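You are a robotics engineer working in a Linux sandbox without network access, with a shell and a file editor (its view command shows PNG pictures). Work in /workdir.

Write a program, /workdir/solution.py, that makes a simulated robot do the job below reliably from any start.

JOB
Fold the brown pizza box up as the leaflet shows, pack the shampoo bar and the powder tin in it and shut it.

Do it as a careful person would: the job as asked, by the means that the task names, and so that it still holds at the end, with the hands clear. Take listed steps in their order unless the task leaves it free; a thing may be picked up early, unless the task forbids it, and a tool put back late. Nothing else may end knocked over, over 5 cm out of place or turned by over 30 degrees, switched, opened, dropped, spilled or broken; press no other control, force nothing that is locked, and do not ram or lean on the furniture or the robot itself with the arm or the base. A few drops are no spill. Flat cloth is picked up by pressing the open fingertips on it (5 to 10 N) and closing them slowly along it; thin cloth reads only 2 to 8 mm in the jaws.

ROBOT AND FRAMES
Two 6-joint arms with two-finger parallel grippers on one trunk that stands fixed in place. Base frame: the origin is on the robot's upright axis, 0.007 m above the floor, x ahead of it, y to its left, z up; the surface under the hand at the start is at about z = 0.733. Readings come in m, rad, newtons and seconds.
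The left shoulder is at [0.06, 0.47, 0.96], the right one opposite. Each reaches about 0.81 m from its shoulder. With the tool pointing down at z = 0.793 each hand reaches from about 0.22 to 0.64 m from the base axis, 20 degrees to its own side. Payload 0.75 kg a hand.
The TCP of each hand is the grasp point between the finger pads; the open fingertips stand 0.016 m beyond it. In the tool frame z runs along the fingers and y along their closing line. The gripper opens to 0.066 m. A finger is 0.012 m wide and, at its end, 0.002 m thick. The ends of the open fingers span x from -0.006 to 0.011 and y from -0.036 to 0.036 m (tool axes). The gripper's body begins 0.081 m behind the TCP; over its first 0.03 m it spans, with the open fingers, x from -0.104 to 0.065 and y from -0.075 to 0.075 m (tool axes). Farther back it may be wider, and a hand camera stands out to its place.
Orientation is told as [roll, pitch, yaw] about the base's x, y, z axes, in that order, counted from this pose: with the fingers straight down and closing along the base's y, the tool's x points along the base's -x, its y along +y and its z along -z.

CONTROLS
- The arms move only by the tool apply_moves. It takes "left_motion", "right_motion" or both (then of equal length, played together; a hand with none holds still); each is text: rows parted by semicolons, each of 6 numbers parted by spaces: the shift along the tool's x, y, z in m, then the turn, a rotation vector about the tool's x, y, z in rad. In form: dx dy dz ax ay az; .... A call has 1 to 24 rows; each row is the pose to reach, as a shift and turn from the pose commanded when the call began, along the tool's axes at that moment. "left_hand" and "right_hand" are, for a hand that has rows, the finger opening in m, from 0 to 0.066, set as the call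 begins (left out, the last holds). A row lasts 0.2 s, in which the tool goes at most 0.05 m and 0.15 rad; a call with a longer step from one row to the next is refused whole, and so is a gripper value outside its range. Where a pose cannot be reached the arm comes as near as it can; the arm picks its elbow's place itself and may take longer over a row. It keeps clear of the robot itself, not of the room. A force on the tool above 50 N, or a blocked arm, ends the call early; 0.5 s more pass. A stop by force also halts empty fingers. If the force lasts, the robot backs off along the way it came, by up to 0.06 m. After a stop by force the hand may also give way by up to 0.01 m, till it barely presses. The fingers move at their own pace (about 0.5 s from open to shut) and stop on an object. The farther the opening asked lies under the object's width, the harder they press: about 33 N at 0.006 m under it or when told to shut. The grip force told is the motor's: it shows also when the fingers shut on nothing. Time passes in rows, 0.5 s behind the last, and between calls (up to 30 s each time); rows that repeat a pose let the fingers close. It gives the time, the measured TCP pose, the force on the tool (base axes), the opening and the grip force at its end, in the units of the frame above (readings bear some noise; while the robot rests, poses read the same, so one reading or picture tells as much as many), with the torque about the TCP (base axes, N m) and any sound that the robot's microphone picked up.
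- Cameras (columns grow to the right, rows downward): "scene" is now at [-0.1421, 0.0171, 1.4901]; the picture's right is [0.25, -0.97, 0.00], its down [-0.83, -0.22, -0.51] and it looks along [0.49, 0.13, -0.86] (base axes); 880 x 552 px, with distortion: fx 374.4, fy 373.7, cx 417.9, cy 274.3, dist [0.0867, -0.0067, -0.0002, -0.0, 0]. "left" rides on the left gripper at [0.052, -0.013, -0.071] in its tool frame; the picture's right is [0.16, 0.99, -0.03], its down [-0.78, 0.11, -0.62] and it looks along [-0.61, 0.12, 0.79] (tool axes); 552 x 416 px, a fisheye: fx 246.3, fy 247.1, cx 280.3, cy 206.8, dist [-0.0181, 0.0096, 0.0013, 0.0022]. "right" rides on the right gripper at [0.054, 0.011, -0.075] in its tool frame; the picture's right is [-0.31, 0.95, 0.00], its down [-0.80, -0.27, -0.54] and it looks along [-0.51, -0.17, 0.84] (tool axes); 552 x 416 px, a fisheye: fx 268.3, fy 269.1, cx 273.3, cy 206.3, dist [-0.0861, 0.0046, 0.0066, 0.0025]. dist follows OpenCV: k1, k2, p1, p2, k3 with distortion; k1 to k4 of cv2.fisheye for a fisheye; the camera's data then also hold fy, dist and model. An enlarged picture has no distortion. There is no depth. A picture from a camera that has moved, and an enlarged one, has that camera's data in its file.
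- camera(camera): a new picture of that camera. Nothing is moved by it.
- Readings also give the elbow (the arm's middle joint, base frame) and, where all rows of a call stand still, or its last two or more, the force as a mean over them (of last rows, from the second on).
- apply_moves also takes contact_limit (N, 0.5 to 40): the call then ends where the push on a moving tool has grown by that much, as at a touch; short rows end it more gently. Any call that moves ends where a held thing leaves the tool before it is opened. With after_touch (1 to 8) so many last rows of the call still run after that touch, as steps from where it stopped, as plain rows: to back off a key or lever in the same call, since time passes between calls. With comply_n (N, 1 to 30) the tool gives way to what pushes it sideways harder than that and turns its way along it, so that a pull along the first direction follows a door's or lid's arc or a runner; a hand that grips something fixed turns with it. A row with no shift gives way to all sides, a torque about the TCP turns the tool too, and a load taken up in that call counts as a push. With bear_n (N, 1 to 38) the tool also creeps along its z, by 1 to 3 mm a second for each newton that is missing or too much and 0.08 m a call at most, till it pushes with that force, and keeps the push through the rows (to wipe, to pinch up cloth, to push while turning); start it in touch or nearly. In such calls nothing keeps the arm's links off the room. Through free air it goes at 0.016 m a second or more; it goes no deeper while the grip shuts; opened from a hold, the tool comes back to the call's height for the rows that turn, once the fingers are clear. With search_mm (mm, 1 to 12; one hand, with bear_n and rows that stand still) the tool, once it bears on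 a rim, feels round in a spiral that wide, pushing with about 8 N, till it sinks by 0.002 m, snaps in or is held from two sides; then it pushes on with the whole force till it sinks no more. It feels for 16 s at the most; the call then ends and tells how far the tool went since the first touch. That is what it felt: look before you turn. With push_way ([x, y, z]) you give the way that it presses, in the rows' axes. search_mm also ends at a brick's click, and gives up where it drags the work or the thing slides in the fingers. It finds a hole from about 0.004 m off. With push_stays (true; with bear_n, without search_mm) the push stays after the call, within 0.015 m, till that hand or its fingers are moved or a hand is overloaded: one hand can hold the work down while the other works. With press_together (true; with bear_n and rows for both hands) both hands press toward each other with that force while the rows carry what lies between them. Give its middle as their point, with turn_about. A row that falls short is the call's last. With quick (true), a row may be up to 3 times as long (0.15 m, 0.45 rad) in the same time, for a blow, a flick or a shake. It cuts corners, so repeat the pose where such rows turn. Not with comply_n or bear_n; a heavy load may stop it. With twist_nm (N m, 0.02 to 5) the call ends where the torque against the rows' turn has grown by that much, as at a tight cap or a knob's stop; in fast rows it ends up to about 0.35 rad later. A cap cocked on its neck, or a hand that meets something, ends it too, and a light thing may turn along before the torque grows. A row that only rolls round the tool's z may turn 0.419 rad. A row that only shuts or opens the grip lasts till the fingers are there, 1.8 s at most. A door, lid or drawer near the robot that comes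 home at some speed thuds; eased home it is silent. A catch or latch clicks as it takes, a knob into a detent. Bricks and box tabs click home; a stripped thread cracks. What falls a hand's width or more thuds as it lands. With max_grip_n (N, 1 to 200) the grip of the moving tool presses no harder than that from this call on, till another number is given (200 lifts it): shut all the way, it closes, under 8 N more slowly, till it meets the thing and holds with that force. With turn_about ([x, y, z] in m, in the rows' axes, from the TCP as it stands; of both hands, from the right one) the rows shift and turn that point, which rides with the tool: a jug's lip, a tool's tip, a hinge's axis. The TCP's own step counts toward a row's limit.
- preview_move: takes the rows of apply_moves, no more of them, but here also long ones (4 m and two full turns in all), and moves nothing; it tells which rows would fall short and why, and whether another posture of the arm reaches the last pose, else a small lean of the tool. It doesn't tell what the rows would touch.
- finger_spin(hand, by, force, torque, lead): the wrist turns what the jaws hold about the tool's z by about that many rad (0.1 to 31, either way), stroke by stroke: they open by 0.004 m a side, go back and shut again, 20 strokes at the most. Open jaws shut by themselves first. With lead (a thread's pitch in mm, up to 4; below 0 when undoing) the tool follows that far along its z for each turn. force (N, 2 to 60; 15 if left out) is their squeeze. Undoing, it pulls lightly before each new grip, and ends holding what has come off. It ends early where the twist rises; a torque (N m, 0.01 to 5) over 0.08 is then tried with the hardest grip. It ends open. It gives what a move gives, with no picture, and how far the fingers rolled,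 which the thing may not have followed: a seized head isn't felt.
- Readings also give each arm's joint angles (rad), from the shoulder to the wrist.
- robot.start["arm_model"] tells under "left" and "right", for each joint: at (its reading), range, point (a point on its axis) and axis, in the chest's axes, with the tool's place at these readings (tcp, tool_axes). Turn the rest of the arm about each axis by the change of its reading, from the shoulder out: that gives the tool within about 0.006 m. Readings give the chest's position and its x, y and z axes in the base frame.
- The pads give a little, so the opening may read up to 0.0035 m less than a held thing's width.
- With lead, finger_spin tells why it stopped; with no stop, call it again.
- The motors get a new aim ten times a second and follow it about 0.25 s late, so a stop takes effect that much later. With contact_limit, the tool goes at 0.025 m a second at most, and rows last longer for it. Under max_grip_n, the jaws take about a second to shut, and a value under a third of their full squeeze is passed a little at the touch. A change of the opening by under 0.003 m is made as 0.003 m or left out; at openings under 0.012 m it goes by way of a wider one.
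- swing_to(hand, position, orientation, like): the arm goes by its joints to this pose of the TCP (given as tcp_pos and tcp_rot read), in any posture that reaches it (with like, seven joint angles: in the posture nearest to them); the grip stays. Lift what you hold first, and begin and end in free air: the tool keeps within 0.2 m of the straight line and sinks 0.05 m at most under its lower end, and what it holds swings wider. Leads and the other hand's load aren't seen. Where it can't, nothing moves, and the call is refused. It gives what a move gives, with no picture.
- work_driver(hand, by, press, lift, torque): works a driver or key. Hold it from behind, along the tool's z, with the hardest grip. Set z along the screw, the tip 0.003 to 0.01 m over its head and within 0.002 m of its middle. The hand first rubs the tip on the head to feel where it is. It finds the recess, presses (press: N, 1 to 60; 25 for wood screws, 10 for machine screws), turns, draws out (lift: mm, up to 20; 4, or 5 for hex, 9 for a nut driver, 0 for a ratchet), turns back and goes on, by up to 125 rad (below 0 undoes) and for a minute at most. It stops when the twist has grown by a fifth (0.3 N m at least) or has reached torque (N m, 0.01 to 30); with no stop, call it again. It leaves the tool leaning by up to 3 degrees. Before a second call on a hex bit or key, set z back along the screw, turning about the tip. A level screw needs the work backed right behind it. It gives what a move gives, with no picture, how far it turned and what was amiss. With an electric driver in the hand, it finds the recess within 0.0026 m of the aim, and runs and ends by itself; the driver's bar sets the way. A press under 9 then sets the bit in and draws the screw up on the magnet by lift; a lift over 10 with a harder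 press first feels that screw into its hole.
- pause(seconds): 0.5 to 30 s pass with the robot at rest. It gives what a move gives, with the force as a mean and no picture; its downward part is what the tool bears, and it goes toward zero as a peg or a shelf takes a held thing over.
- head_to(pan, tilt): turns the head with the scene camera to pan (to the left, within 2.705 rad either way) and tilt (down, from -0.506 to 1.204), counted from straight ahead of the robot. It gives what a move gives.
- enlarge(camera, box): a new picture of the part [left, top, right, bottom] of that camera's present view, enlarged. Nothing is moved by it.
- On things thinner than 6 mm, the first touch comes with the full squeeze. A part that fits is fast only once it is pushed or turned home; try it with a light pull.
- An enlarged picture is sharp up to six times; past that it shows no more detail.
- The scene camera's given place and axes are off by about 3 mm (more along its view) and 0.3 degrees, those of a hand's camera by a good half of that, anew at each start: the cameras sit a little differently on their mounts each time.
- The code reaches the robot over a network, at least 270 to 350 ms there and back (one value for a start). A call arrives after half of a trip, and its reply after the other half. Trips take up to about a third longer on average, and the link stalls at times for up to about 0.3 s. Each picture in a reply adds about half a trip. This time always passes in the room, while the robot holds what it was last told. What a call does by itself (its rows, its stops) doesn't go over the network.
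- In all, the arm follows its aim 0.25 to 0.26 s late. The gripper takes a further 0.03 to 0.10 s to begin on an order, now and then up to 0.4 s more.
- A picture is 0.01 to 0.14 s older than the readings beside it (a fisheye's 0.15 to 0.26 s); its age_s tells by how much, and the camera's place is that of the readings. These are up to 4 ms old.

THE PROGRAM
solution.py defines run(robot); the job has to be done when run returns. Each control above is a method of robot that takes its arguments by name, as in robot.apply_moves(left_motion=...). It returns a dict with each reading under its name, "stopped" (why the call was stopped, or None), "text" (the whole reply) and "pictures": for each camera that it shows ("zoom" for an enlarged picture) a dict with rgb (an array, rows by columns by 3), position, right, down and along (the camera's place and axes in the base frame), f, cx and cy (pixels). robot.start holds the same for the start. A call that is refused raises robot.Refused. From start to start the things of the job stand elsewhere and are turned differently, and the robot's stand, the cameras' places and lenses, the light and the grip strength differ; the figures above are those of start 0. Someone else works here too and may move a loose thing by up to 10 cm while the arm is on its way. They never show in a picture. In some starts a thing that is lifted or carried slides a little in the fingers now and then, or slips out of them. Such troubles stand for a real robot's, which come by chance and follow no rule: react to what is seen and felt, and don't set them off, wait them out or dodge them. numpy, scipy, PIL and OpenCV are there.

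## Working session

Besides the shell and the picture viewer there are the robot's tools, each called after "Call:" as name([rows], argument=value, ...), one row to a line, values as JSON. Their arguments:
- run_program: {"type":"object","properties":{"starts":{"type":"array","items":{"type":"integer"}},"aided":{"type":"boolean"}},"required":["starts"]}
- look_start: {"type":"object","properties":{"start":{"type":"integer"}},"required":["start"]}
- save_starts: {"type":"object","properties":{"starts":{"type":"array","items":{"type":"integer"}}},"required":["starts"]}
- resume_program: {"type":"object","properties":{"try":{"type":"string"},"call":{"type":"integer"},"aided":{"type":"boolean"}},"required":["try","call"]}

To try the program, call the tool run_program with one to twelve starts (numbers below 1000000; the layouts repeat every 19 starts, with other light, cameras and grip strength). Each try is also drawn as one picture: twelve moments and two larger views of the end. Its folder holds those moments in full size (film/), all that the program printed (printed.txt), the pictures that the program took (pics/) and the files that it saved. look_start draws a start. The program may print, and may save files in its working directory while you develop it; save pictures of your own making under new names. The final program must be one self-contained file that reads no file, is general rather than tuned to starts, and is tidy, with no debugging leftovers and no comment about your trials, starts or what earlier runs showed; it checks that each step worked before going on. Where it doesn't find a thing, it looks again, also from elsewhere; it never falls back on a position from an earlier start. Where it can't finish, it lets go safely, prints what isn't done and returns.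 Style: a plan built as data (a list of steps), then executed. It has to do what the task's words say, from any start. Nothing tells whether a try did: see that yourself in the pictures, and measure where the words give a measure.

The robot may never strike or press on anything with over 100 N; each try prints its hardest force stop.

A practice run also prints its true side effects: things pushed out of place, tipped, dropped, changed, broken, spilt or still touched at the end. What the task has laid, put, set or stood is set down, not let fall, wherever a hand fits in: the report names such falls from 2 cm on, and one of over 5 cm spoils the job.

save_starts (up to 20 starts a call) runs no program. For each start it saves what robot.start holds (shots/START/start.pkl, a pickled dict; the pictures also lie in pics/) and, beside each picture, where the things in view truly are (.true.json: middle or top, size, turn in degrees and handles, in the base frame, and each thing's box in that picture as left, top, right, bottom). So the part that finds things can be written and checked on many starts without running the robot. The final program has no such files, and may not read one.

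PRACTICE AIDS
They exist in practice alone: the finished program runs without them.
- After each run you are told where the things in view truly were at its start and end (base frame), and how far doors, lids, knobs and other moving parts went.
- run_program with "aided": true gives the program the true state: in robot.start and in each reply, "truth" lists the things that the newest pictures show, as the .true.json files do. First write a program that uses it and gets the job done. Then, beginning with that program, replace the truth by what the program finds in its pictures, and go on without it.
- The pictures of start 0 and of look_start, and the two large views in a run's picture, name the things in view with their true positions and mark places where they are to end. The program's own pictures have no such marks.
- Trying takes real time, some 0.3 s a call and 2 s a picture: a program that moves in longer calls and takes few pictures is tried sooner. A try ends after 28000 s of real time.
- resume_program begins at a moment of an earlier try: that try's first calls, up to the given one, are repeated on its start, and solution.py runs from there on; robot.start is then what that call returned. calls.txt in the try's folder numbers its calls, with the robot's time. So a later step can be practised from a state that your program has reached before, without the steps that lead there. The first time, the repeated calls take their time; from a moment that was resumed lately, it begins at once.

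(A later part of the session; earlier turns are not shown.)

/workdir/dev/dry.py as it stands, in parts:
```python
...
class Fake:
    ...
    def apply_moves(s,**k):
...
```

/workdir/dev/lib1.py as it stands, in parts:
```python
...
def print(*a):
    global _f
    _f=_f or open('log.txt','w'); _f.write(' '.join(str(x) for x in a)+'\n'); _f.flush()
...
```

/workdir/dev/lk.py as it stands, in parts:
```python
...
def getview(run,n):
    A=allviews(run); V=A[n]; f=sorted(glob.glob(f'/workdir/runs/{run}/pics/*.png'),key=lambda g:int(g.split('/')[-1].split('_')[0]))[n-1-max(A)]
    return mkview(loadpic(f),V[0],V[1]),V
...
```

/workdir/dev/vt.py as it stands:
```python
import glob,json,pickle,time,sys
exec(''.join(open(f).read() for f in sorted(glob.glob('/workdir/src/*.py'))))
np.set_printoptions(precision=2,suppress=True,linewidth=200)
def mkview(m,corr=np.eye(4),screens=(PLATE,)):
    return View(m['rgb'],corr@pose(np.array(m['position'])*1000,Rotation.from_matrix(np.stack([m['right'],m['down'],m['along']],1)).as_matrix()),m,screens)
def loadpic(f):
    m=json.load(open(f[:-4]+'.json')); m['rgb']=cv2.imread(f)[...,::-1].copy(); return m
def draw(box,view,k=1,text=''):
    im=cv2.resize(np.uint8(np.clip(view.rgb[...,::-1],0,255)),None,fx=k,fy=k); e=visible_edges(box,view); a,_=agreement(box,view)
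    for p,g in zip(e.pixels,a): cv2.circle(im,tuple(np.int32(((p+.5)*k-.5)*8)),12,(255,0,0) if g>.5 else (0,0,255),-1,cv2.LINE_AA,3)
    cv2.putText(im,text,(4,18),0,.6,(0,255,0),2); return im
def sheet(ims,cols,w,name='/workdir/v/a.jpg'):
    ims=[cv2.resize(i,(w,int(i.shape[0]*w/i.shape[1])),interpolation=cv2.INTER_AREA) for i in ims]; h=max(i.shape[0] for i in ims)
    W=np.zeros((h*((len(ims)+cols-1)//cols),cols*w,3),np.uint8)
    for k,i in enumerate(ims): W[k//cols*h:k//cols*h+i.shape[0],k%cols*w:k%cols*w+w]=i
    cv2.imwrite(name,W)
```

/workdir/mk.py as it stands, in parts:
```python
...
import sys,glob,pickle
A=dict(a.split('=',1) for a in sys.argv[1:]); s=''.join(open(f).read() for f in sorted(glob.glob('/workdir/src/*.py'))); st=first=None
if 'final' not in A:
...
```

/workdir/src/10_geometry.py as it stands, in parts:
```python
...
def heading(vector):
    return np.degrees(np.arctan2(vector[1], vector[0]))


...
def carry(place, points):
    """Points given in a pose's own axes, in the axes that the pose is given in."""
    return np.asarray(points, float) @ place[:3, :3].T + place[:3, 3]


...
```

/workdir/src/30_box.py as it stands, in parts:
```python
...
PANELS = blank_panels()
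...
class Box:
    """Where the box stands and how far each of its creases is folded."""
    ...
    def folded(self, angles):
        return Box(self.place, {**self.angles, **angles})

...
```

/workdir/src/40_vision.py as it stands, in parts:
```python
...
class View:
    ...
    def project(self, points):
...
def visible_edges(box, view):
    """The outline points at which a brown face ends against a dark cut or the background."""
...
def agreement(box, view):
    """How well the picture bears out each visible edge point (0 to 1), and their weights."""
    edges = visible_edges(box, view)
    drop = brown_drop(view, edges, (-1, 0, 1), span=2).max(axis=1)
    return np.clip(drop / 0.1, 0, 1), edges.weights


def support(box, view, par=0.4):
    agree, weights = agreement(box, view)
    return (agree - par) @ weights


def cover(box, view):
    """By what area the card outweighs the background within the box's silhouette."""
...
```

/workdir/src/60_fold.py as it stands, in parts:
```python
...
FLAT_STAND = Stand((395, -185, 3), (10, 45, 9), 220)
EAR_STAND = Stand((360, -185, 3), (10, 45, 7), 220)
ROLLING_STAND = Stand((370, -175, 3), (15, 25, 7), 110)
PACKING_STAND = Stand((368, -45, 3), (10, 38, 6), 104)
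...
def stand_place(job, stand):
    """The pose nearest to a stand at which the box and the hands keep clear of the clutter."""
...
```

```bash
cd /workdir && cat shots/0/pics/000_scene.true.json | python -c "
import json,sys
d=json.load(sys.stdin)
for t in (d if isinstance(d,list) else d.get('things',d)): print(json.dumps(t)[:330])
" | head -24; sed -n '/^S.*raise the far/,$p' runs/054_start0/log.txt | head -30 | cut -c1-170
```

```text
{"name": "brown pizza box", "centre": [0.433, -0.114, 0.735], "size": [0.163, 0.153, 0.003], "yaw": 138.0, "tilt": 0, "foot_top_z": [0.733, 0.736], "box": [484, 209, 580, 285]}
{"name": "shampoo bar", "centre": [0.553, 0.135, 0.748], "size": [0.067, 0.044, 0.021], "yaw": -179.0, "tilt": 0, "foot_top_z": [0.737, 0.758], "box": [431, 174, 451, 200]}
{"name": "brown pizza box inside", "top": [0.432, -0.115, 0.736], "size": [0.136, 0.116], "yaw": 138.0}
{"name": "powder tin", "centre": [0.465, 0.15, 0.747], "size": [0.058, 0.058, 0.02], "yaw": 108.0, "tilt": 0, "foot_top_z": [0.737, 0.757], "box": [417, 200, 440, 222]}
{"name": "brown pizza box back wall", "centre": [0.366, -0.189, 0.735], "moves": "turns", "axis": [-0.75, 0.66, 0.0], "pivot": [0.382, -0.171, 0.735], "now": -0.0, "shut_open": [90.0, 0.0], "box": [527, 251, 595, 301]}
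{"name": "brown pizza box lid", "centre": [0.303, -0.261, 0.735], "moves": "turns", "axis": [-0.75, 0.66, 0.0], "pivot": [0.35, -0.207, 0.735], "now": 0.0, "shut_open": [90.0, 0.0], "box": [544, 266, 646, 343]}
{"name": "brown pizza box left back ear", "centre": [0.445, -0.258, 0.735], "handles": [[0.424, -0.267, 0.735]], "moves": "turns", "axis": [-0.75, 0.66, 0.0], "pivot": [0.464, -0.239, 0.735], "now": 0.0, "shut_open": [90.0, 0.0], "box": [579, 242, 607, 266]}
{"name": "brown pizza box right front ear", "centre": [0.422, 0.033, 0.735], "handles": [[0.44, 0.047, 0.735]], "moves": "turns", "axis": [0.75, -0.66, 0.0], "pivot": [0.402, 0.012, 0.735], "now": -0.0, "shut_open": [90.0, 0.0], "box": [459, 225, 484, 248]}
{"name": "brown pizza box right back ear", "centre": [0.287, -0.119, 0.735], "handles": [[0.277, -0.137, 0.735]], "moves": "turns", "axis": [-0.75, 0.66, 0.0], "pivot": [0.305, -0.098, 0.735], "now": 0.0, "shut_open": [90.0, 0.0], "box": [511, 284, 542, 311]}
{"name": "brown pizza box left lid wing", "centre": [0.372, -0.326, 0.735], "handles": [[0.375, -0.343, 0.735]], "moves": "turns", "axis": [-0.66, -0.75, 0.0], "pivot": [0.36, -0.312, 0.735], "now": 0.0, "shut_open": [90.0, 0.0], "box": [596, 267, 650, 311]}
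{"name": "brown pizza box right lid wing", "centre": [0.229, -0.2, 0.735], "handles": [[0.212, -0.199, 0.735]], "moves": "turns", "axis": [0.66, 0.75, 0.0], "pivot": [0.245, -0.21, 0.735], "now": 0.0, "shut_open": [90.0, 0.0], "box": [542, 302, 578, 335]}
{"name": "brown pizza box right side", "centre": [0.354, -0.043, 0.735], "moves": "turns", "axis": [0.66, 0.75, 0.0], "pivot": [0.372, -0.06, 0.735], "now": -0.0, "shut_open": [90.0, 0.0], "box": [470, 240, 526, 294]}
{"name": "brown pizza box left side", "centre": [0.512, -0.184, 0.735], "moves": "turns", "axis": [-0.66, -0.75, 0.0], "pivot": [0.494, -0.168, 0.735], "now": -0.0, "shut_open": [90.0, 0.0], "box": [536, 202, 594, 251]}
{"name": "brown pizza box lid flap", "centre": [0.242, -0.329, 0.735], "handles": [[0.234, -0.338, 0.735]], "moves": "turns", "axis": [-0.75, 0.66, 0.0], "pivot": [0.255, -0.314, 0.735], "now": 0.0, "shut_open": [90.0, 0.0], "box": [607, 315, 657, 349]}
{"name": "goods tray", "centre": [0.517, 0.164, 0.739], "size": [0.118, 0.183, 0.012], "yaw": 79.0, "tilt": 0, "foot_top_z": [0.733, 0.745], "box": [393, 167, 461, 230]}
{"name": "brown pizza box front wall", "centre": [0.5, -0.038, 0.735], "moves": "turns", "axis": [0.75, -0.66, 0.0], "pivot": [0.483, -0.056, 0.735], "now": -0.0, "shut_open": [90.0, 0.0], "box": [471, 198, 534, 239]}
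S109 t236 raise the far side | [ 405. -192.  735.] 152.0 
m110 raise_side:3/hop:4 r [104 -4.1 54.7] e[-1.5 -4.1 -5.3] r[-0.8 0.8 0.2] w66.1 F[-6 -4 2]
m111 raise_side:3/hop:5 r [104.5 1.3 57.2] e[-1 1.3 -2.8] r[-0.1 0.2 0.2] w66.1 F[-9 -5 1]
L112 pic41 err[6.7 1.7 0.3] fs -0/0 like 0.91 cpu0.5
m113 raise_side:6/pry:11 r [110.1 -2.2 10.2] e[3.7 -2.2 0.4] r[-0.1 -0 -0.3] w61.9 F[-9 -3 2]
m114 raise_side:6/pry:12 r [109.7 -1.5 1.9] e[3.3 -1.5 1.1] r[0 0.1 -0.3] w61.9 F[-7 -2 3]
m115 raise_side:6/pry:13 r [110.9 -1.8 1.1] e[4.5 -1.8 0.2] r[-0 -0.3 0 ] w61.4 F[-1 0 26]
m116 raise_side:6/pry:14 r [110.2 -2.5 0.9] e[7.8 -2.5 -0.2] r[0.6 -0.5 -0.7] w42.1 F[11 3 16] box[407 -192 735 152]
m117 raise_side:6/pry:18 r [92.2 -4.6 2.6] e[-4.8 -4.6 -8.3] r[-0.7 1 -0.2] w0.0 F[5 5 11] box[405 -194 735 152]
m118 raise_side:6/pry:24 r [95.6 -0.5 14.9] e[-1.4 -0.5 -0 ] r[-0.3 0.3 0.6] w0.0 F[-1 0 -4]
m119 raise_side:6/pry:25 r [104.9 -1.6 10.4] e[2 -1.6 0 ] r[0 -0.1 -0.1] w52.0 F[-7 -4 2]
m120 raise_side:6/pry:26 r [106.4 -2.1 14.9] e[2.9 -2.1 -0.1] r[-0 -0.1 -0.1] w52.0 F[-8 -4 2]
L121 pic42 err[ 6.8  1.7 -0.5] fs -0/0 like 0.90 cpu0.5
m122 raise_side:6/pry:11 r [109.2 -1.1 9.4] e[2.9 -1.1 0.2] r[0 -0.1 -0.1] w61.9 F[-9 -3 2]
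m123 raise_side:6/pry:12 r [109.1 -0.7 2.4] e[2.7 -0.7 2.2] r[-0.2 0.1 -0.2] w61.6 F[-12 -4 6]
m124 raise_side:6/pry:13 r [110 -0.8 1.9] e[3.6 -0.8 1.7] r[-0.1 -0.1 -0.1] w60.8 F[0 0 36]
m125 raise_side:6/pry:14 r [112.6 -1.9 1 ] e[10.2 -1.9 0.4] r[0.7 -0.8 -0.8] w34.0 F[11 1 15]
m126 raise_side:6/pry:25 r [112.2 0.3 6.4] e[3.8 0.3 4.7] r[0.5 -0.2 -0.2] w61.9 F[-6 -2 0] box[396 -189 735 152]
m127 raise_side:6/pry:26 r [109.8 0.4 14.6] e[1.3 0.4 -0.4] r[0.1 0.1 -0 ] w61.9 F[9 4 -4]
L128 pic43 err[ 6.9  1.3 -0.3] fs -0/0 like 0.90 cpu0.5
m129 raise_side:6/pry:11 r [107.5 0.6 12 ] e[1 0.6 1.6] r[0.2 -0.3 0.1] w61.9 F[2 1 1]
m130 raise_side:6/pry:12 r [105.7 -1.4 1 ] e[-0.8 -1.4 -0.5] r[-0.3 0.2 0.2] w61.9 F[-4 -3 3]
m131 raise_side:6/pry:13 r [106.6 -0.7 0.8] e[0.1 -0.7 -0.7] r[-0.1 -0 0.2] w61.7 F[3 1 29]
m132 raise_side:6/pry:14 r [104.8 -0.8 1 ] e[2.3 -0.8 -0.7] r[0.2 0 0.2] w54.0 F[6 1 18] box[398 -190 735 152]
m133 raise_side:6/pry:18 r [92.7 -5.5 2.7] e[-9.8 -5.5 -10.5] r[-1 1.3 -0.1] w0.0 F[3 4 9] box[407 -198 735 150]
m134 raise_side:6/pry:24 r [99.3 0.9 17.2] e[-3.2 0.9 -0 ] r[-0.1 0.2 0.7] w0.0 F[-1 0 -3]
m135 raise_side:6/pry:25 r [110.6 -1.3 12.7] e[2 -1.3 0.9] r[0.2 0.1 -0.1] w64.1 F[-7 -4 3]
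m136 raise_side:6/pry:26 r [112.2 -1.4 13.9] e[2.7 -1.4 -1.1] r[-0 -0.3 -0.2] w64.1 F[-9 -4 2]
L137 pic44 err[ 7.4  1.9 -0.1] fs 0/0 like 0.90 cpu0.5
m138 raise_side:6/pry:11 r [108.9 -0.6 8.8] e[2.6 -0.6 0 ] r[0.2 0.1 -0.2] w64.1 F[-8 -4 2]
```

```bash
cd /workdir && cat runs/054_start18/printed.txt | head; tail -22 runs/054_start18/log.txt | cut -c1-190; ls runs/054_start18; sed -n '54,62p' runs/054_start18/calls.txt | cut -c1-300
```

```text
Trying to calibrate on it: the left hand did not get where it was sent.
The left hand could not draw back: the left hand did not get where it was sent.
Trying to calibrate on it: the left hand did not get where it was sent.
The left hand could not draw back: the left hand did not get where it was sent.
Trying to calibrate on it: the left hand did not get where it was sent.
The left hand could not draw back: the left hand did not get where it was sent.
FAILED calibrate on it
The left hand could not draw back: the left hand did not get where it was sent.
m113 calibrate:6/travel:17 r [-5.7 -68.7 79.5] e[-1.3 3.4 4.6] r[-14.5 -6.3 16.2] w65.9 F[0 1 3]
m114 calibrate:6/travel:17 r [-7.2 -73.5 75.4] e[-2.8 -1.3 0.5] r[-0.7 0.4 0 ] w65.9 F[0 2 2]
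m115 calibrate:7/settle:4 r [-8.7 -73.2 73.9] e[-4.3 -1 -1 ] r[-0.2 0.5 -0.4] w65.9 F[-3 -4 3]
m117 calibrate:6/travel:17 r [40.9 79.9 147.4] e[2.4 1.3 0.2] r[-0.1 -0.3 0.5] w65.9 F[-6 -12 -1]
m118 calibrate:7/settle:4 r [41.1 81 147.5] e[2.5 2.4 0.3] r[0 -0.3 0.1] w65.9 F[-6 -12 -1]
m120 calibrate:6/travel:17 r [-83.4 -141.3 85.6] e[1 1.3 5.6] r[0.6 -0.5 -0 ] w65.9 F[3 4 -2]
m121 calibrate:7/settle:4 r [-84.2 -143.6 81.6] e[0.3 -1.1 1.6] r[0.2 -0.4 -0.1] w65.9 F[-2 -6 2]
m123 calibrate:6/travel:17 r [20.1 -104.2 88.5] e[-1.3 1 -1.3] r[-0.1 0.2 -0 ] w65.9 F[-6 -2 1]
m124 calibrate:7/settle:4 r [21.7 -106.3 89.8] e[0.3 -1.1 0 ] r[-0.2 0.2 -0 ] w65.9 F[-6 -4 2]
m126 calibrate:17/park:3 r [-174.6 -315.1 247.1] e[51.1 66.9 -45.8] r[9.7 -1.5 -22.4] w65.9 F[-1 2 -3]
m127 calibrate:17/park:3 r [-226.9 -381.5 290.4] e[-1.2 0.6 -2.5] r[0.5 -1.1 0.3] w65.9 F[0 2 -3]
m128 calibrate:6/travel:17 l [-223.5 83.6 142.5] e[-350.4 -47.6 8 ] r[-16.9 -7.7 -36.1] w65.9 F[-1 6 2]
m129 calibrate:6/travel:17 l [-229.6 54 107.3] e[-356.5 -77.2 -27.1] r[-14.2 -25.1 -61.3] w65.9 F[-1 6 2]
m130 let_go:4 l [-229.7 53.9 107.3] e[-0.1 -0.1 -0 ] r[0 0 -0] w65.9 F[0 5 2]
m131 let_go:6 l [-220.5 89.9 157.5] e[1.4 -0.6 -0.2] r[-0.4 -0.2 -0.1] w65.9 F[0 -7 -4]
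m132 let_go:7/travel:17 l [-220.4 90.1 157.3] e[1.5 -0.4 -0.4] r[-0.4 -0.2 0 ] w65.9 F[0 -6 -5]
m133 let_go:8/park:3 l [-97.8 208.8 194.6] e[-301.4 -312.4 -98.3] r[4.4 48.8 170.5] w65.9 F[-3 -6 -2]
m134 let_go:8/park:3 l [166.3 228.1 342.9] e[-37.3 -293.1 50 ] r[-13.1 -24.7 -49.4] w65.9 F[-5 3 -3]
m135 let_go:4 r [-226.8 -381.8 290.8] e[-1.2 0.2 -2.1] r[0.4 -1 0.3] w65.9 F[0 2 -3]
m136 _run_module_as_main:25/_run_code:23 l [-99.1 86.3 376.8] e[-265.4 -141.7 33.9] r[-13 -24.8 -49.7] w65.9 F[-1 6 -3]
m137 _run_module_as_main:25/_run_code:23 r [-226.8 -381.8 290.8] e[-1.2 0.2 -2.1] r[0.4 -1 0.3] w65.9 F[0 2 -4]
S137 t351 end | [345. -57. 734.] -154.0  cpu 30
calls.txt
film
film.png
log.txt
pics
printed.txt
solution.py
state.pkl
views.pkl
54 139.6 s apply_moves
55 139.9 s camera
56 143.3 s apply_moves
57 144.7 s apply_moves
58 146.7 s apply_moves
59 147.8 s apply_moves
60 150.0 s apply_moves
61 151.6 s apply_moves
62 151.9 s enlarge
```

```bash
cd /workdir && sed -n '/^m3[0-9] calibrate:17/,/^m62/p' runs/054_start18/log.txt | head -26| cut -c1-150; python - <<'E'
import pickle
d=pickle.load(open('shots/18/start.pkl','rb'))
print(d.keys()); 
for j in d['arm_model']['left']['joints'] if 'joints' in d['arm_model']['left'] else d['arm_model']['left']: print(j)
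E
```

```text
m36 calibrate:17/park:3 r [-174.7 -314.3 248.2] e[51 67.7 -44.7] r[9.7 -1.4 -22.7] w65.9 F[0 1 -4]
m37 calibrate:17/park:3 r [-227.7 -381 291.8] e[-2.1 1 -1.1] r[0.4 -0.9 -0 ] w65.9 F[1 1 -3]
m38 calibrate:6/travel:17 l [168.2 325.8 214.2] e[41.3 194.6 79.8] r[0.9 35.1 88.5] w65.9 F[-5 2 0]
m39 calibrate:6/travel:17 l [127 130.9 134.7] e[0.1 -0.3 0.3] r[0.4 -0.1 -0.1] w65.9 F[-4 4 0]
m40 calibrate:7/settle:4 l [125.4 129.7 135.6] e[-1.4 -1.5 1.1] r[0.2 -0.1 -0.2] w65.9 F[-3 4 0]
m42 calibrate:6/travel:17 l [48 52.7 177.7] e[0 -1.9 -1.9] r[0.1 -0.2 -0.5] w65.9 F[-3 8 -1]
m43 calibrate:7/settle:4 l [48.9 54.7 178.7] e[1 0 -0.9] r[0.5 -0.2 -0.3] w65.9 F[-4 9 -1]
m45 calibrate:6/travel:17 l [72.9 111.3 85.7] e[-1 -0.6 6 ] r[-2 -11.2 -7.5] w65.9 F[0 -2 2]
m46 calibrate:6/travel:17 l [75.8 111.7 79.1] e[1.9 -0.2 -0.6] r[-0.4 -0.4 0.4] w65.9 F[-4 4 2]
m47 calibrate:7/settle:4 l [73.3 111.7 78.9] e[-0.5 -0.2 -0.8] r[-0.1 -0.2 0.6] w65.9 F[-4 4 2]
m49 calibrate:6/travel:17 l [62.4 157.5 89 ] e[2.1 0 1.2] r[0.1 -0 -0.3] w65.9 F[3 -3 -4]
m50 calibrate:7/settle:4 l [62.1 158.2 87.2] e[1.8 0.7 -0.6] r[0.3 0.3 -0.1] w65.9 F[-3 3 3]
m52 calibrate:6/travel:17 l [68.1 122.9 91.5] e[-6.5 26 -4.5] r[-2.9 -12.8 -27.5] w65.9 F[-3 5 2]
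m53 calibrate:6/travel:17 l [72.6 95.9 95.8] e[-2 -1.1 -0.3] r[-0.7 0.1 -0.4] w65.9 F[-2 5 3]
m54 calibrate:7/settle:4 l [73.8 97.6 95.7] e[-0.8 0.7 -0.4] r[-0.5 -0.2 0.2] w65.9 F[-2 5 2]
m56 calibrate:6/travel:17 l [71.7 69.2 104.9] e[30.4 87.1 -25.7] r[-3.9 -44.8 -34.1] w65.9 F[-6 3 1]
m57 let_go:4 l [87 85.5 102.7] e[15.3 16.3 -2.1] r[-0.7 -11.6 -10.3] w65.9 F[4 -5 -3]
m58 let_go:6 l [80.5 114.5 157.9] e[15.2 18.7 -4.7] r[-1.1 -11.1 -9.5] w65.9 F[4 -5 -4]
m59 let_go:7/travel:17 l [80.3 114.8 157.8] e[15.1 19 -4.8] r[-1 -11.1 -9.5] w65.9 F[3 -5 -3]
m60 let_go:8/park:3 l [166.3 304.7 232.7] e[-37.3 -216.5 -60.2] r[-9.9 -20.7 -49.7] w65.9 F[5 -4 0]
m61 let_go:4 r [-228.1 -381 293.4] e[-2.5 1 0.5] r[0.3 -1.1 0.4] w65.9 F[-2 0 -3]
L62 pic18 err[-6.   0.7 -0.6]  like 0.97 cpu0.1
m63 calibrate:6/travel:17 r [-71.7 -151 205.9] e[-126.1 -202 73.8] r[21.7 -3.2 -78.4] w65.9 F[-4 -5 -1]
m64 calibrate:6/travel:17 r [52.1 48.2 132.3] e[-2.3 -2.8 0.2] r[-0.4 0.1 0.1] w65.9 F[-4 -9 -1]
m65 calibrate:7/settle:4 r [55.2 48.1 133.6] e[0.8 -2.8 1.5] r[-0.2 0.1 0.1] w65.9 F[-3 -8 0]
m67 calibrate:6/travel:17 r [-77.1 -223.1 107 ] e[-1.2 3.8 -4.7] r[0.3 -0 -0.2] w65.9 F[-5 0 1]
dict_keys(['stopped', 'text', 'time_s', 'left_tcp_pos', 'left_tcp_rot', 'left_contact_force', 'left_moment', 'left_gripper_width', 'left_gripper_force', 'left_joint angles', 'left_elbow', 'right_tcp_pos', 'right_tcp_rot', 'right_contact_force', 'right_moment', 'right_gripper_width', 'right_gripper_force', 'right_joint angles', 'right_elbow', 'chest position', 'chest axes', 'head pan, tilt', 'pictures', 'arm_model'])
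at
range
point
axis
slides
tcp
tool_axes
```

View /workdir/runs/054_start18/film.png

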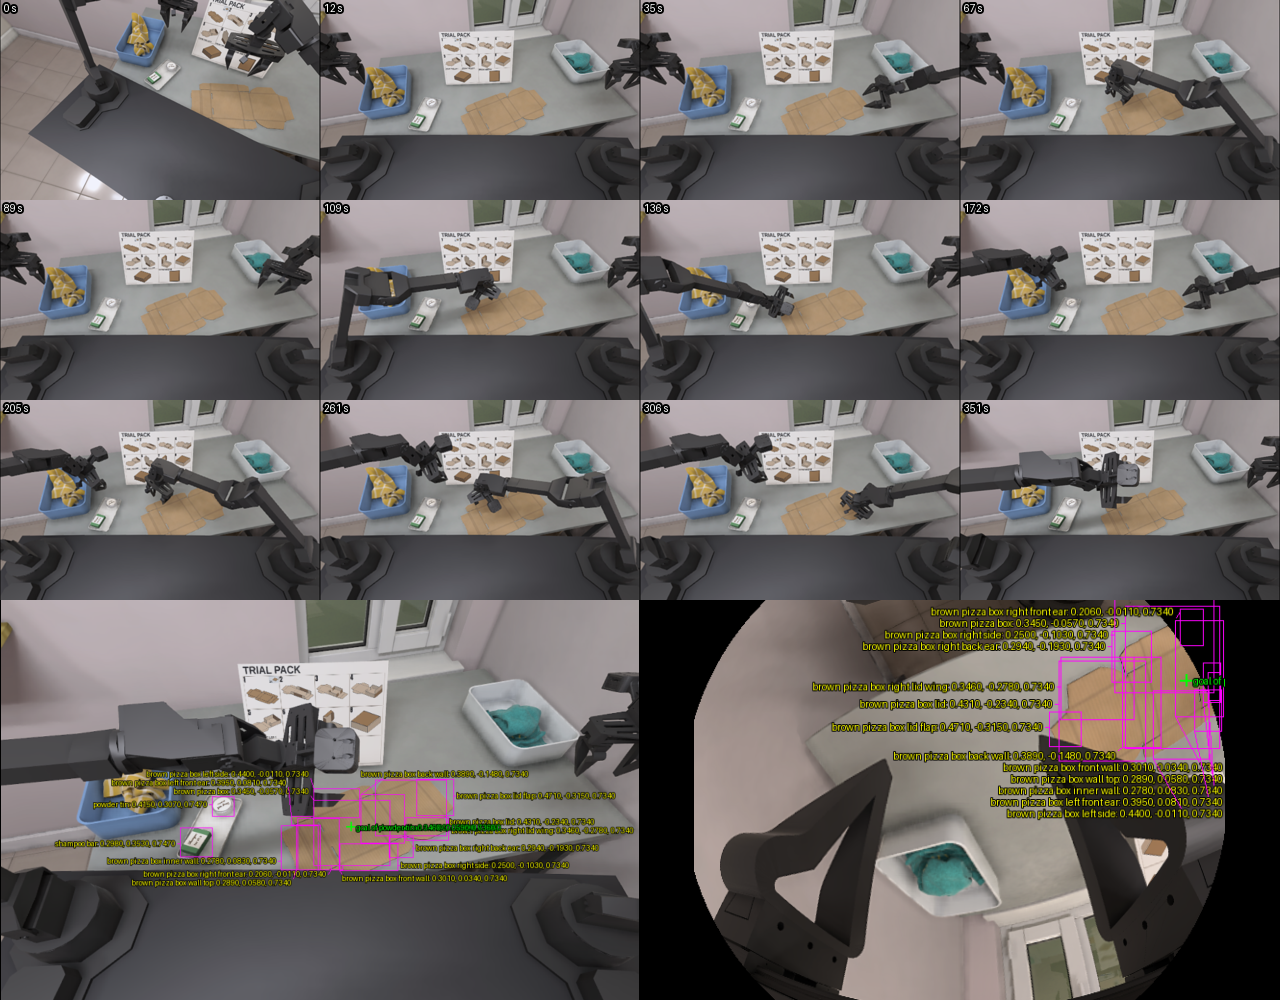

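```bash
cd /workdir && cat > solution.py <<'E'
def run(robot):
    print(repr(robot.start['stopped'])); print(robot.start['text'][:900]); print([k for k in robot.start])
    r=robot.preview_move(left_motion='0 0 0 0 0 0; 0 0 0.3 0 0 0'); print(r['text'][:900]); print([k for k in r])
    r=robot.apply_moves(left_motion='0 0 0 0 0 0'); print(r['text'][:500])
E
```

```text
(no output)
```

Call:
resume_program(try="054_start18", call=56)

```text
start 18: the program ran to its end; ended at 145 s after 2 calls; force stops 0; side effects: none; picture: runs/055_start18/film.png
truly, at the start (base frame, m): brown pizza box middle [0.345, -0.057, 0.734], turned -154.0 degrees; shampoo bar middle [0.298, 0.353, 0.747], turned -17.0 degrees; brown pizza box inside top [0.346, -0.059, 0.736], turned -154.0 degrees; powder tin middle [0.415, 0.307, 0.747], turned 126.0 degrees; goods tray middle [0.35, 0.326, 0.739], turned -100.0 degrees; brown pizza box front wall middle [0.301, 0.034, 0.734], turned to -0.0 degrees (shut 90.0, open 0.0); brown pizza box wall top middle [0.289, 0.058, 0.734], turned to -0.0 degrees (shut 90.0, open 0.0); brown pizza box right front ear middle [0.206, -0.011, 0.734], turned to -0.0 degrees (shut 90.0, open 0.0); brown pizza box inner wall middle [0.278, 0.083, 0.734], turned to 0.0 degrees (shut 90.0, open 0.0); brown pizza box right side middle [0.25, -0.103, 0.734], turned to -0.0 degrees (shut 90.0, open 0.0); brown pizza box left front ear middle [0.395, 0.081, 0.734], turned to -0.0 degrees (shut 90.0, open 0.0); brown pizza box left side middle [0.44, -0.011, 0.734], turned to -0.0 degrees (shut 90.0, open 0.0); brown pizza box back wall middle [0.389, -0.148, 0.734], turned to -0.0 degrees (shut 90.0, open 0.0); brown pizza box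 right back ear middle [0.294, -0.193, 0.734], turned to 0.0 degrees (shut 90.0, open 0.0); laundry tub middle [0.483, 0.549, 0.774], turned -77.0 degrees; brown pizza box left back ear middle [0.484, -0.101, 0.734], turned to 0.0 degrees (shut 90.0, open 0.0)
truly, at the end (base frame, m): brown pizza box middle [0.345, -0.057, 0.734], turned -154.0 degrees; shampoo bar middle [0.298, 0.353, 0.747], turned -17.0 degrees; brown pizza box inside top [0.346, -0.059, 0.736], turned -154.0 degrees; powder tin middle [0.415, 0.307, 0.747], turned 126.0 degrees; brown pizza box left front ear middle [0.395, 0.081, 0.734], turned to -0.0 degrees (shut 90.0, open 0.0); brown pizza box front wall middle [0.301, 0.034, 0.734], turned to -0.0 degrees (shut 90.0, open 0.0); brown pizza box left side middle [0.44, -0.011, 0.734], turned to -0.0 degrees (shut 90.0, open 0.0); brown pizza box wall top middle [0.289, 0.058, 0.734], turned to -0.0 degrees (shut 90.0, open 0.0); brown pizza box inner wall middle [0.278, 0.083, 0.734], turned to 0.0 degrees (shut 90.0, open 0.0); brown pizza box left back ear middle [0.484, -0.101, 0.734], turned to 0.0 degrees (shut 90.0, open 0.0); brown pizza box right front ear middle [0.206, -0.011, 0.734], turned to -0.0 degrees (shut 90.0, open 0.0); brown pizza box back wall middle [0.389, -0.148, 0.734], turned to -0.0 degrees (shut 90.0, open 0.0); brown pizza box right side middle [0.25, -0.103, 0.734], turned to -0.0 degrees (shut 90.0, open 0.0); brown pizza box right back ear middle [0.294, -0.193, 0.734], turned to 0.0 degrees (shut 90.0, open 0.0); brown pizza box left lid wing middle [0.518, -0.195, 0.734], turned to 0.0 degrees (shut 90.0, open 0.0); leaflet middle [0.677, 0.045, 0.865], turned -87.0 degrees
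truly, parts that move: brown pizza box front wall turns from 90 (shut) to 0 (open) degrees: -0 at the start, -0 to -0 on the way, -0 at the end; brown pizza box wall top turns from 90 (shut) to 0 (open) degrees: -0 at the start, -0 to -0 on the way, -0 at the end; brown pizza box right front ear turns from 90 (shut) to 0 (open) degrees: -0 at the start, -0 to -0 on the way, -0 at the end; brown pizza box inner wall turns from 90 (shut) to 0 (open) degrees: 0 at the start, 0 to 0 on the way, 0 at the end; brown pizza box right side turns from 90 (shut) to 0 (open) degrees: -0 at the start, -0 to -0 on the way, -0 at the end; brown pizza box left front ear turns from 90 (shut) to 0 (open) degrees: -0 at the start, -0 to -0 on the way, -0 at the end; brown pizza box left side turns from 90 (shut) to 0 (open) degrees: -0 at the start, -0 to -0 on the way, -0 at the end; brown pizza box back wall turns from 90 (shut) to 0 (open) degrees: -0 at the start, -0 to -0 on the way, -0 at the end
None
time_s: 143.3
left_tcp_pos: [0.366, 0.0338, 0.8463]
left_tcp_rot: [0.173, -0.508, -1.227]
left_contact_force: [-5.5, 5.0, 0.0]
left_moment: [0.47, -0.82, -0.77]
left_gripper_width: 0.0659
left_gripper_force: 0.1
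left_joint angles: [0.977, 0.482, 0.0, 1.733, 3.016, -0.398, 3.039]
left_elbow: [0.1671, 0.311, 1.198]
left hand out of reach, approached as far as the arm can: row 6 (row 6: joint 4, 6 at its end (1 is at the shoulder); short by 0.004 m and 0.07 rad)
right_tcp_pos: [0.2979, -0.5026, 1.0374]
right_tcp_rot: [-0.007, 0.003, -0.061]
right_contact_force: [0.3, 1.3, -3.5]
right_moment: [0.04, -0.1, -0.08]
right_gripper_width: 0.0659
right_gripper_force: 0.0
right_joint angles: [-0.129, -0.387, 0.0, 2.035, -0.007, 1.497, -0.07]
right_elbow: [0.0022, -0.4618, 1.26]
left joints allow a turn about the tool's z of: [6.109, 0.0]
chest position: [0.0001, -0.0001, 0.9599]
chest axes: [[1.0, 0
['stopped', 'text', 'time_s', 'left_tcp_pos', 'left_tcp_rot', 'left_contact_force', 'left_moment', 'left_gripper_width', 'left_gripper_force', 'left_joint angles', 'left_elbow', 'left hand out of reach, approached as far as the arm can', 'right_tcp_pos', 'right_tcp_rot', 'right_contact_force', 'right_moment', 'right_gripper_width', 'right_gripper_force', 'right_joint angles', 'right_elbow', "left joints allow a turn about the tool's z of", 'chest position', 'chest axes', 'head pan, tilt', 'pictures', 'arm_model']
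left hand would fall short: row 2 (row 2: joint 2, 4, 6 at its end (1 is at the shoulder); short by 0.085 m and 0.0 rad; no clear posture reaches the last pose from here)
['stopped', 'text', 'left hand would fall short', 'pictures']
time_s: 144.6
left_tcp_pos: [0.366, 0.0338, 0.8463]
left_tcp_rot: [0.173, -0.508, -1.225]
left_contact_force: [-5.8, 5.0, 1.3]
left_mean force: [-5.8, 4.47, 0.61]
left_moment: [0.49, -0.85, -0.79]
left_gripper_width: 0.0659
left_gripper_force: 0.0
left_joint angles: [0.977, 0.482, 0.0, 1.733, 3.016, -0.398, 3.039]
left_elbow: [0.1671, 0.311, 1.198]
right_tcp_pos: [0.2979, -0.5026, 1.0374]
right_tcp_rot: [-0.007, 0.003, -0.061]
right_contact_force: [0.6, 0.5, -3.5]
right_mean force: [-0.3, 1.12,
```

```bash
cd /workdir && grep "^S" runs/054_start3/log.txt runs/054_start1/log.txt runs/054_start0/log.txt runs/054_start8/log.txt | cut -c1-150; cat dev/lk.py; cat > dev/st.py <<'E'
# plot clutter and the stands chosen, from the state saved by runs
import sys,glob,pickle
exec(''.join(open(f).read() for f in sorted(glob.glob('/workdir/src/*.py'))))
ims=[]
for run in sys.argv[1:]:
    S=pickle.load(open(f'/workdir/runs/{run}/state.pkl','rb')); k=[k for k in S if pickle.loads(S[k])[0]['clutter'] is not None]
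    if not k: continue
    d,box=pickle.loads(S[k[-1]])[:2]
    class J: pass
    job=J(); job.clutter=d['clutter']; job.box=Box(*box)
    im=np.full((280,620,3),255,np.uint8); P=lambda p:np.int32(np.c_[(380-p[:,1])/2,(700-p[:,0])/2])
    for p in P(job.clutter): cv2.circle(im,tuple(map(int,p)),1,(0,0,0),-1)
    o=run
    for st,c in ((None,(160,160,160)),(FLAT_STAND,(0,0,255)),(EAR_STAND,(0,160,0)),(ROLLING_STAND,(255,0,0)),(PACKING_STAND,(200,0,200))):
        pl=job.box.place if st is None else stand_place(job,st); o+=f' | {pl[0,3]:.0f} {pl[1,3]:.0f} {heading(pl[:,0]):.0f}'
        for n,p in PANELS.items():
            if st in(ROLLING_STAND,PACKING_STAND) and n!='base': continue
            cv2.polylines(im,[P(carry(pl,np.insert(p.outline,2,0,axis=1)))],True,c,1)
    print(o); cv2.putText(im,run,(5,15),0,.5,(0,0,0)); ims.append(im)
if len(ims)%2: ims.append(ims[0]*0)
cv2.imwrite('/workdir/v/a.jpg',np.vstack([np.hstack(ims[i:i+2]) for i in range(0,len(ims),2)]))
E
python dev/st.py 054_start0 054_start1 054_start3 054_start8 054_start16 054_start6
```

```text
runs/054_start3/log.txt:S0 t0 find the flat box | [ 338. -251.  735.] 169.0 
runs/054_start3/log.txt:S8 t10 calibrate on it | [ 338. -251.  735.] 169.0 
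runs/054_start3/log.txt:S67 t161 drag it within reach | [ 338. -251.  735.] 169.0 
runs/054_start3/log.txt:S94 t212 raise the far side | [ 383. -410.  735.] -176.0 
runs/054_start3/log.txt:S187 t385 end | [ 256. -424.  735.] -175.0  cpu 29
runs/054_start1/log.txt:S0 t0 find the flat box | [ 339. -315.  747.] 152.0 
runs/054_start1/log.txt:S8 t10 calibrate on it | [ 339. -315.  747.] 152.0 
runs/054_start1/log.txt:S63 t147 drag it within reach | [ 339. -315.  747.] 152.0 
runs/054_start1/log.txt:S149 t305 end | [ 350. -315.  747.] 152.0  cpu 26
runs/054_start0/log.txt:S0 t0 find the flat box | [ 433. -114.  735.] 138.0 
runs/054_start0/log.txt:S8 t12 calibrate on it | [ 433. -114.  735.] 138.0 
runs/054_start0/log.txt:S65 t160 drag it within reach | [ 433. -114.  735.] 138.0 
runs/054_start0/log.txt:S109 t236 raise the far side | [ 405. -192.  735.] 152.0 
runs/054_start0/log.txt:S355 t712 square the box up | [ 380. -212.  735.] 137.0 fs=72 ffe=-1 fbe=-1
runs/054_start0/log.txt:S368 t736 crease the far side | [ 391. -187.  735.] 169.0 fs=72 ffe=-1 fbe=-1
runs/054_start0/log.txt:S384 t761 raise the near side | [ 389. -186.  735.] 170.0 fs=76
runs/054_start0/log.txt:S445 t882 crease the near side | [ 419. -177.  735.] 172.0 fs=76 ns=70
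runs/054_start0/log.txt:S498 t974 end | [ 445. -163.  735.] 172.0 fs=75 ns=80 cpu 50
runs/054_start8/log.txt:S0 t0 find the flat box | [ 430. -122.  743.] -145.0 
runs/054_start8/log.txt:S8 t12 calibrate on it | [ 430. -122.  743.] -145.0 
runs/054_start8/log.txt:S63 t147 drag it within reach | [ 430. -122.  743.] -145.0 
runs/054_start8/log.txt:S76 t172 raise the far side | [ 412. -163.  743.] -152.0 
runs/054_start8/log.txt:S122 t268 square the box up | [ 390. -172.  743.] -154.0 fs=64 ns=1 nfe=1
runs/054_start8/log.txt:S135 t293 crease the far side | [ 401. -192.  743.] -154.0 fs=64 ns=1 nfe=1
runs/054_start8/log.txt:S153 t322 raise the near side | [ 394. -194.  743.] -156.0 fs=77 ns=1 nfe=1
runs/054_start8/log.txt:S279 t563 end | [ 521. -141.  743.] -157.0 fs=76 ns=50 cpu 35
# python dev/lk.py run cols width pic... : pictures with the fitted box drawn in (suffix t: true angles, c: clutter)
exec(open('/workdir/dev/vt.py').read())
def allviews(run): return pickle.load(open(f'/workdir/runs/{run}/views.pkl','rb'))
def getview(run,n):
    A=allviews(run); V=A[n]; f=sorted(glob.glob(f'/workdir/runs/{run}/pics/*.png'),key=lambda g:int(g.split('/')[-1].split('_')[0]))[n-1-max(A)]
    return mkview(loadpic(f),V[0],V[1]),V
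if __name__=='__main__':
    ims=[]
    for n in sys.argv[4:]:
        run=sys.argv[1]
        if ':' in n: s,n=n.split(':'); run=run.split('_')[0]+'_start'+s
        v,V=getview(run,int(n.strip('tc'))); b=Box(*(V[3] if len(V)>3 else V[2]))
        if 't' in n: b=b.folded(V[5])
        ims.append(draw(b,v,1,f'{run} {n} {likeness(b,v):.2f}'))
        if 'c' in n:
            class J: box=b; close_up_around=lambda s,*a,**k:v; level=lambda s,h:b.place[2,3]
            c=clutter(J())
            for u in v.project(np.c_[c,np.full(len(c),b.place[2,3])]): cv2.circle(ims[-1],tuple(np.int32(u)),1,(0,0,255),-1)
    sheet(ims,int(sys.argv[2]),int(sys.argv[3]))
054_start0 | 424 -178 -8 | 395 -185 -10 | 360 -185 -4 | 370 -175 -4 | 368 -45 3
054_start3 | 383 -409 4 | 380 -410 7 | 345 -286 10 | 348 -156 -7 | 353 -150 -9
054_start8 | 394 -192 23 | 400 -185 26 | 380 -162 20 | 392 -150 20 | 373 -64 9
054_start16 | 391 -163 18 | 400 -174 7 | 375 -140 13 | 392 -162 10 | 368 -26 3
054_start6 | 413 -158 0 | 400 -162 7 | 380 -140 13 | 392 -156 10 | 373 -36 6
```

View /workdir/v/a.jpg

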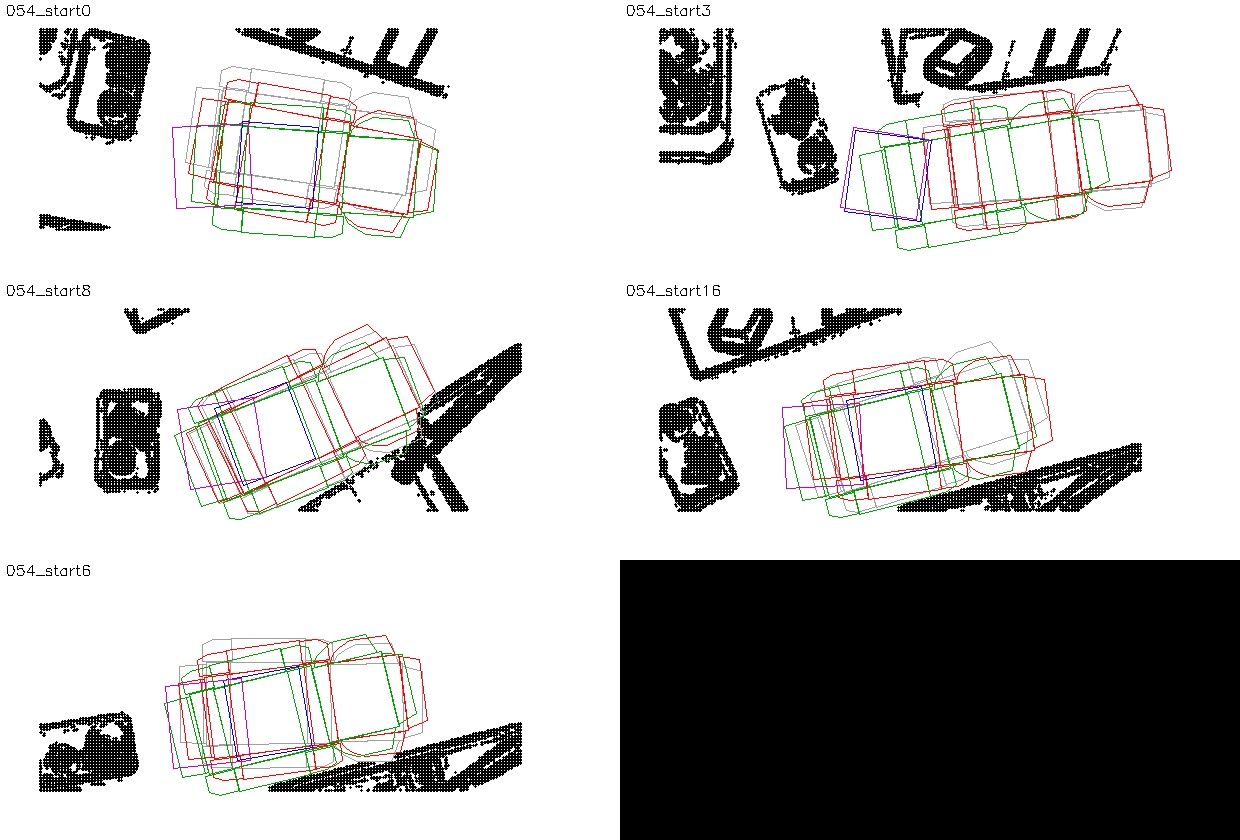

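```bash
cd /workdir && cat dev/rl.py; grep -h " ns " runs/054_start0/log.txt runs/054_start8/log.txt | grep "^L" | awk '{print $2,$(NF-3)}' | tr '\n' ';'; time python dev/rl.py 6 runs/054_start0 runs/054_start3 runs/054_start8 runs/054_start16 runs/05[0-3]_start2 runs/04[6-9]_start2 | cut -c1-200 | tail -30
```

```text
# python dev/rl.py run... : redo the looks with ranges; print those that are off
exec(open('/workdir/dev/lk.py').read().split("if __name__")[0])
def redo(a):
    run,n=a; v,V=getview(run,n)
    class J(Job):
        def __init__(s): s.box=Box(*V[2]); s.calibrated=True
        def box_view(s): return v
        def seek(s,*a): raise Trouble()
    try: b=J().look(V[4])
    except Trouble: return f'{run} {n} lost'
    bad=[f'{k} {b.angles[k]:.0f}/{V[5][k]:.0f}' for k in V[4] if abs(b.angles[k]-V[5][k])>TOL]
    if bad or likeness(b,v)<.8: return f"{run} {n} {' '.join(bad)} ~{likeness(b,v):.2f}"
TOL=float(sys.argv[1])
from multiprocessing import Pool
jobs=[(r.split('/')[-1],n) for r in sys.argv[2:] for n,V in allviews(r.split('/')[-1]).items() if len(V)>4 and V[4]]
out=[o for o in Pool(8).map(redo,jobs) if o]; print(len(jobs),'looks;','; '.join(out).replace('_start','_'))
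pic78 -0/0;pic79 -1/0;pic80 -0/0;pic81 7/8;pic82 20/22;pic83 31/33;pic84 31/34;pic85 58/88;pic86 58/70;pic88 58/76;pic90 56/78;pic92 56/80;pic41 1/1;pic42 9/9;pic43 21/22;pic44 31/32;pic45 31/32;pic48 31/32;pic49 31/32;pic50 31/32;pic51 31/32;pic52 31/32;pic53 31/32;pic54 31/32;pic55 38/39;pic56 62/80;pic57 45/46;pic58 88/88;154 looks; 054_0 85 near side 58/88 ~0.96; 054_0 86 near side 58/70 ~0.96; 054_0 88 near side 58/76 ~0.96; 054_0 90 near side 56/78 ~0.96; 054_0 92 near side 56/80 ~0.95; 054_3 37 far side 65/0 ~0.82;
real	0m36.751s
user	1m9.:00s
sys	0m1.590s
```

```bash
cd /workdir && cat > /tmp/a.py <<'E'
exec(open('/workdir/dev/lk.py').read().split("if __name__")[0])
ims=[]
for run,n,cr in (('054_start0',88,'near side'),('054_start3',37,'far side')):
    v,V=getview(run,n); b=Box(*V[3]); t=b.folded({cr:V[5][cr]})
    print(run,[(a,round(support(b.folded({cr:a}),v,.7),1),round(cover(b.folded({cr:a}),v)/25-cover(b,v)/25,1)) for a in (0,20,40,50,58,65,70,76,82,90)])
    im=v.rgb.astype(np.uint8)[...,::-1].copy(); p=v.project(carry(b.place,[(x,y,0) for x in ((-140,-30) if 'near' in cr else (30,150)) for y in (-150,150)]))
    e=visible_edges(t,v); ag=agreement(t,v)[0]
    lo,hi=np.int32(p.min(0)).clip(0),np.int32(p.max(0)); s=1100/(hi-lo)[0]
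    im=cv2.resize(im[lo[1]:hi[1],lo[0]:hi[0]],None,fx=s,fy=s,interpolation=cv2.INTER_CUBIC)[:,:1099]
    for u,a in zip(e.pixels,ag): cv2.circle(im,tuple(np.int32((u-lo+.5)*s)),2,(0,int(255*a),int(255*(1-a))),-1)
    ims.append(im)
cv2.imwrite('/workdir/v/a.jpg',np.vstack(ims))
E
python /tmp/a.py
```

```text
054_start0 [(0, np.float64(-5.8), np.float64(-437.4)), (20, np.float64(0.2), np.float64(-313.5)), (40, np.float64(4.9), np.float64(-129.9)), (50, np.float64(4.2), np.float64(-36.5)), (58, np.float64(36.3), np.float64(0.0)), (65, np.float64(11.3), np.float64(0.5)), (70, np.float64(17.4), np.float64(1.1)), (76, np.float64(25.6), np.float64(1.2)), (82, np.float64(19.2), np.float64(1.6)), (90, np.float64(23.4), np.float64(1.6))]
054_start3 [(0, np.float64(27.2), np.float64(44.0)), (20, np.float64(5.0), np.float64(-13.1)), (40, np.float64(3.0), np.float64(-32.6)), (50, np.float64(2.7), np.float64(-26.1)), (58, np.float64(4.2), np.float64(-15.8)), (65, np.float64(11.6), np.float64(-0.5)), (70, np.float64(10.0), np.float64(12.1)), (76, np.float64(-1.4), np.float64(-3.2)), (82, np.float64(-3.2), np.float64(-27.4)), (90, np.float64(-8.5), np.float64(-75.6))]
```

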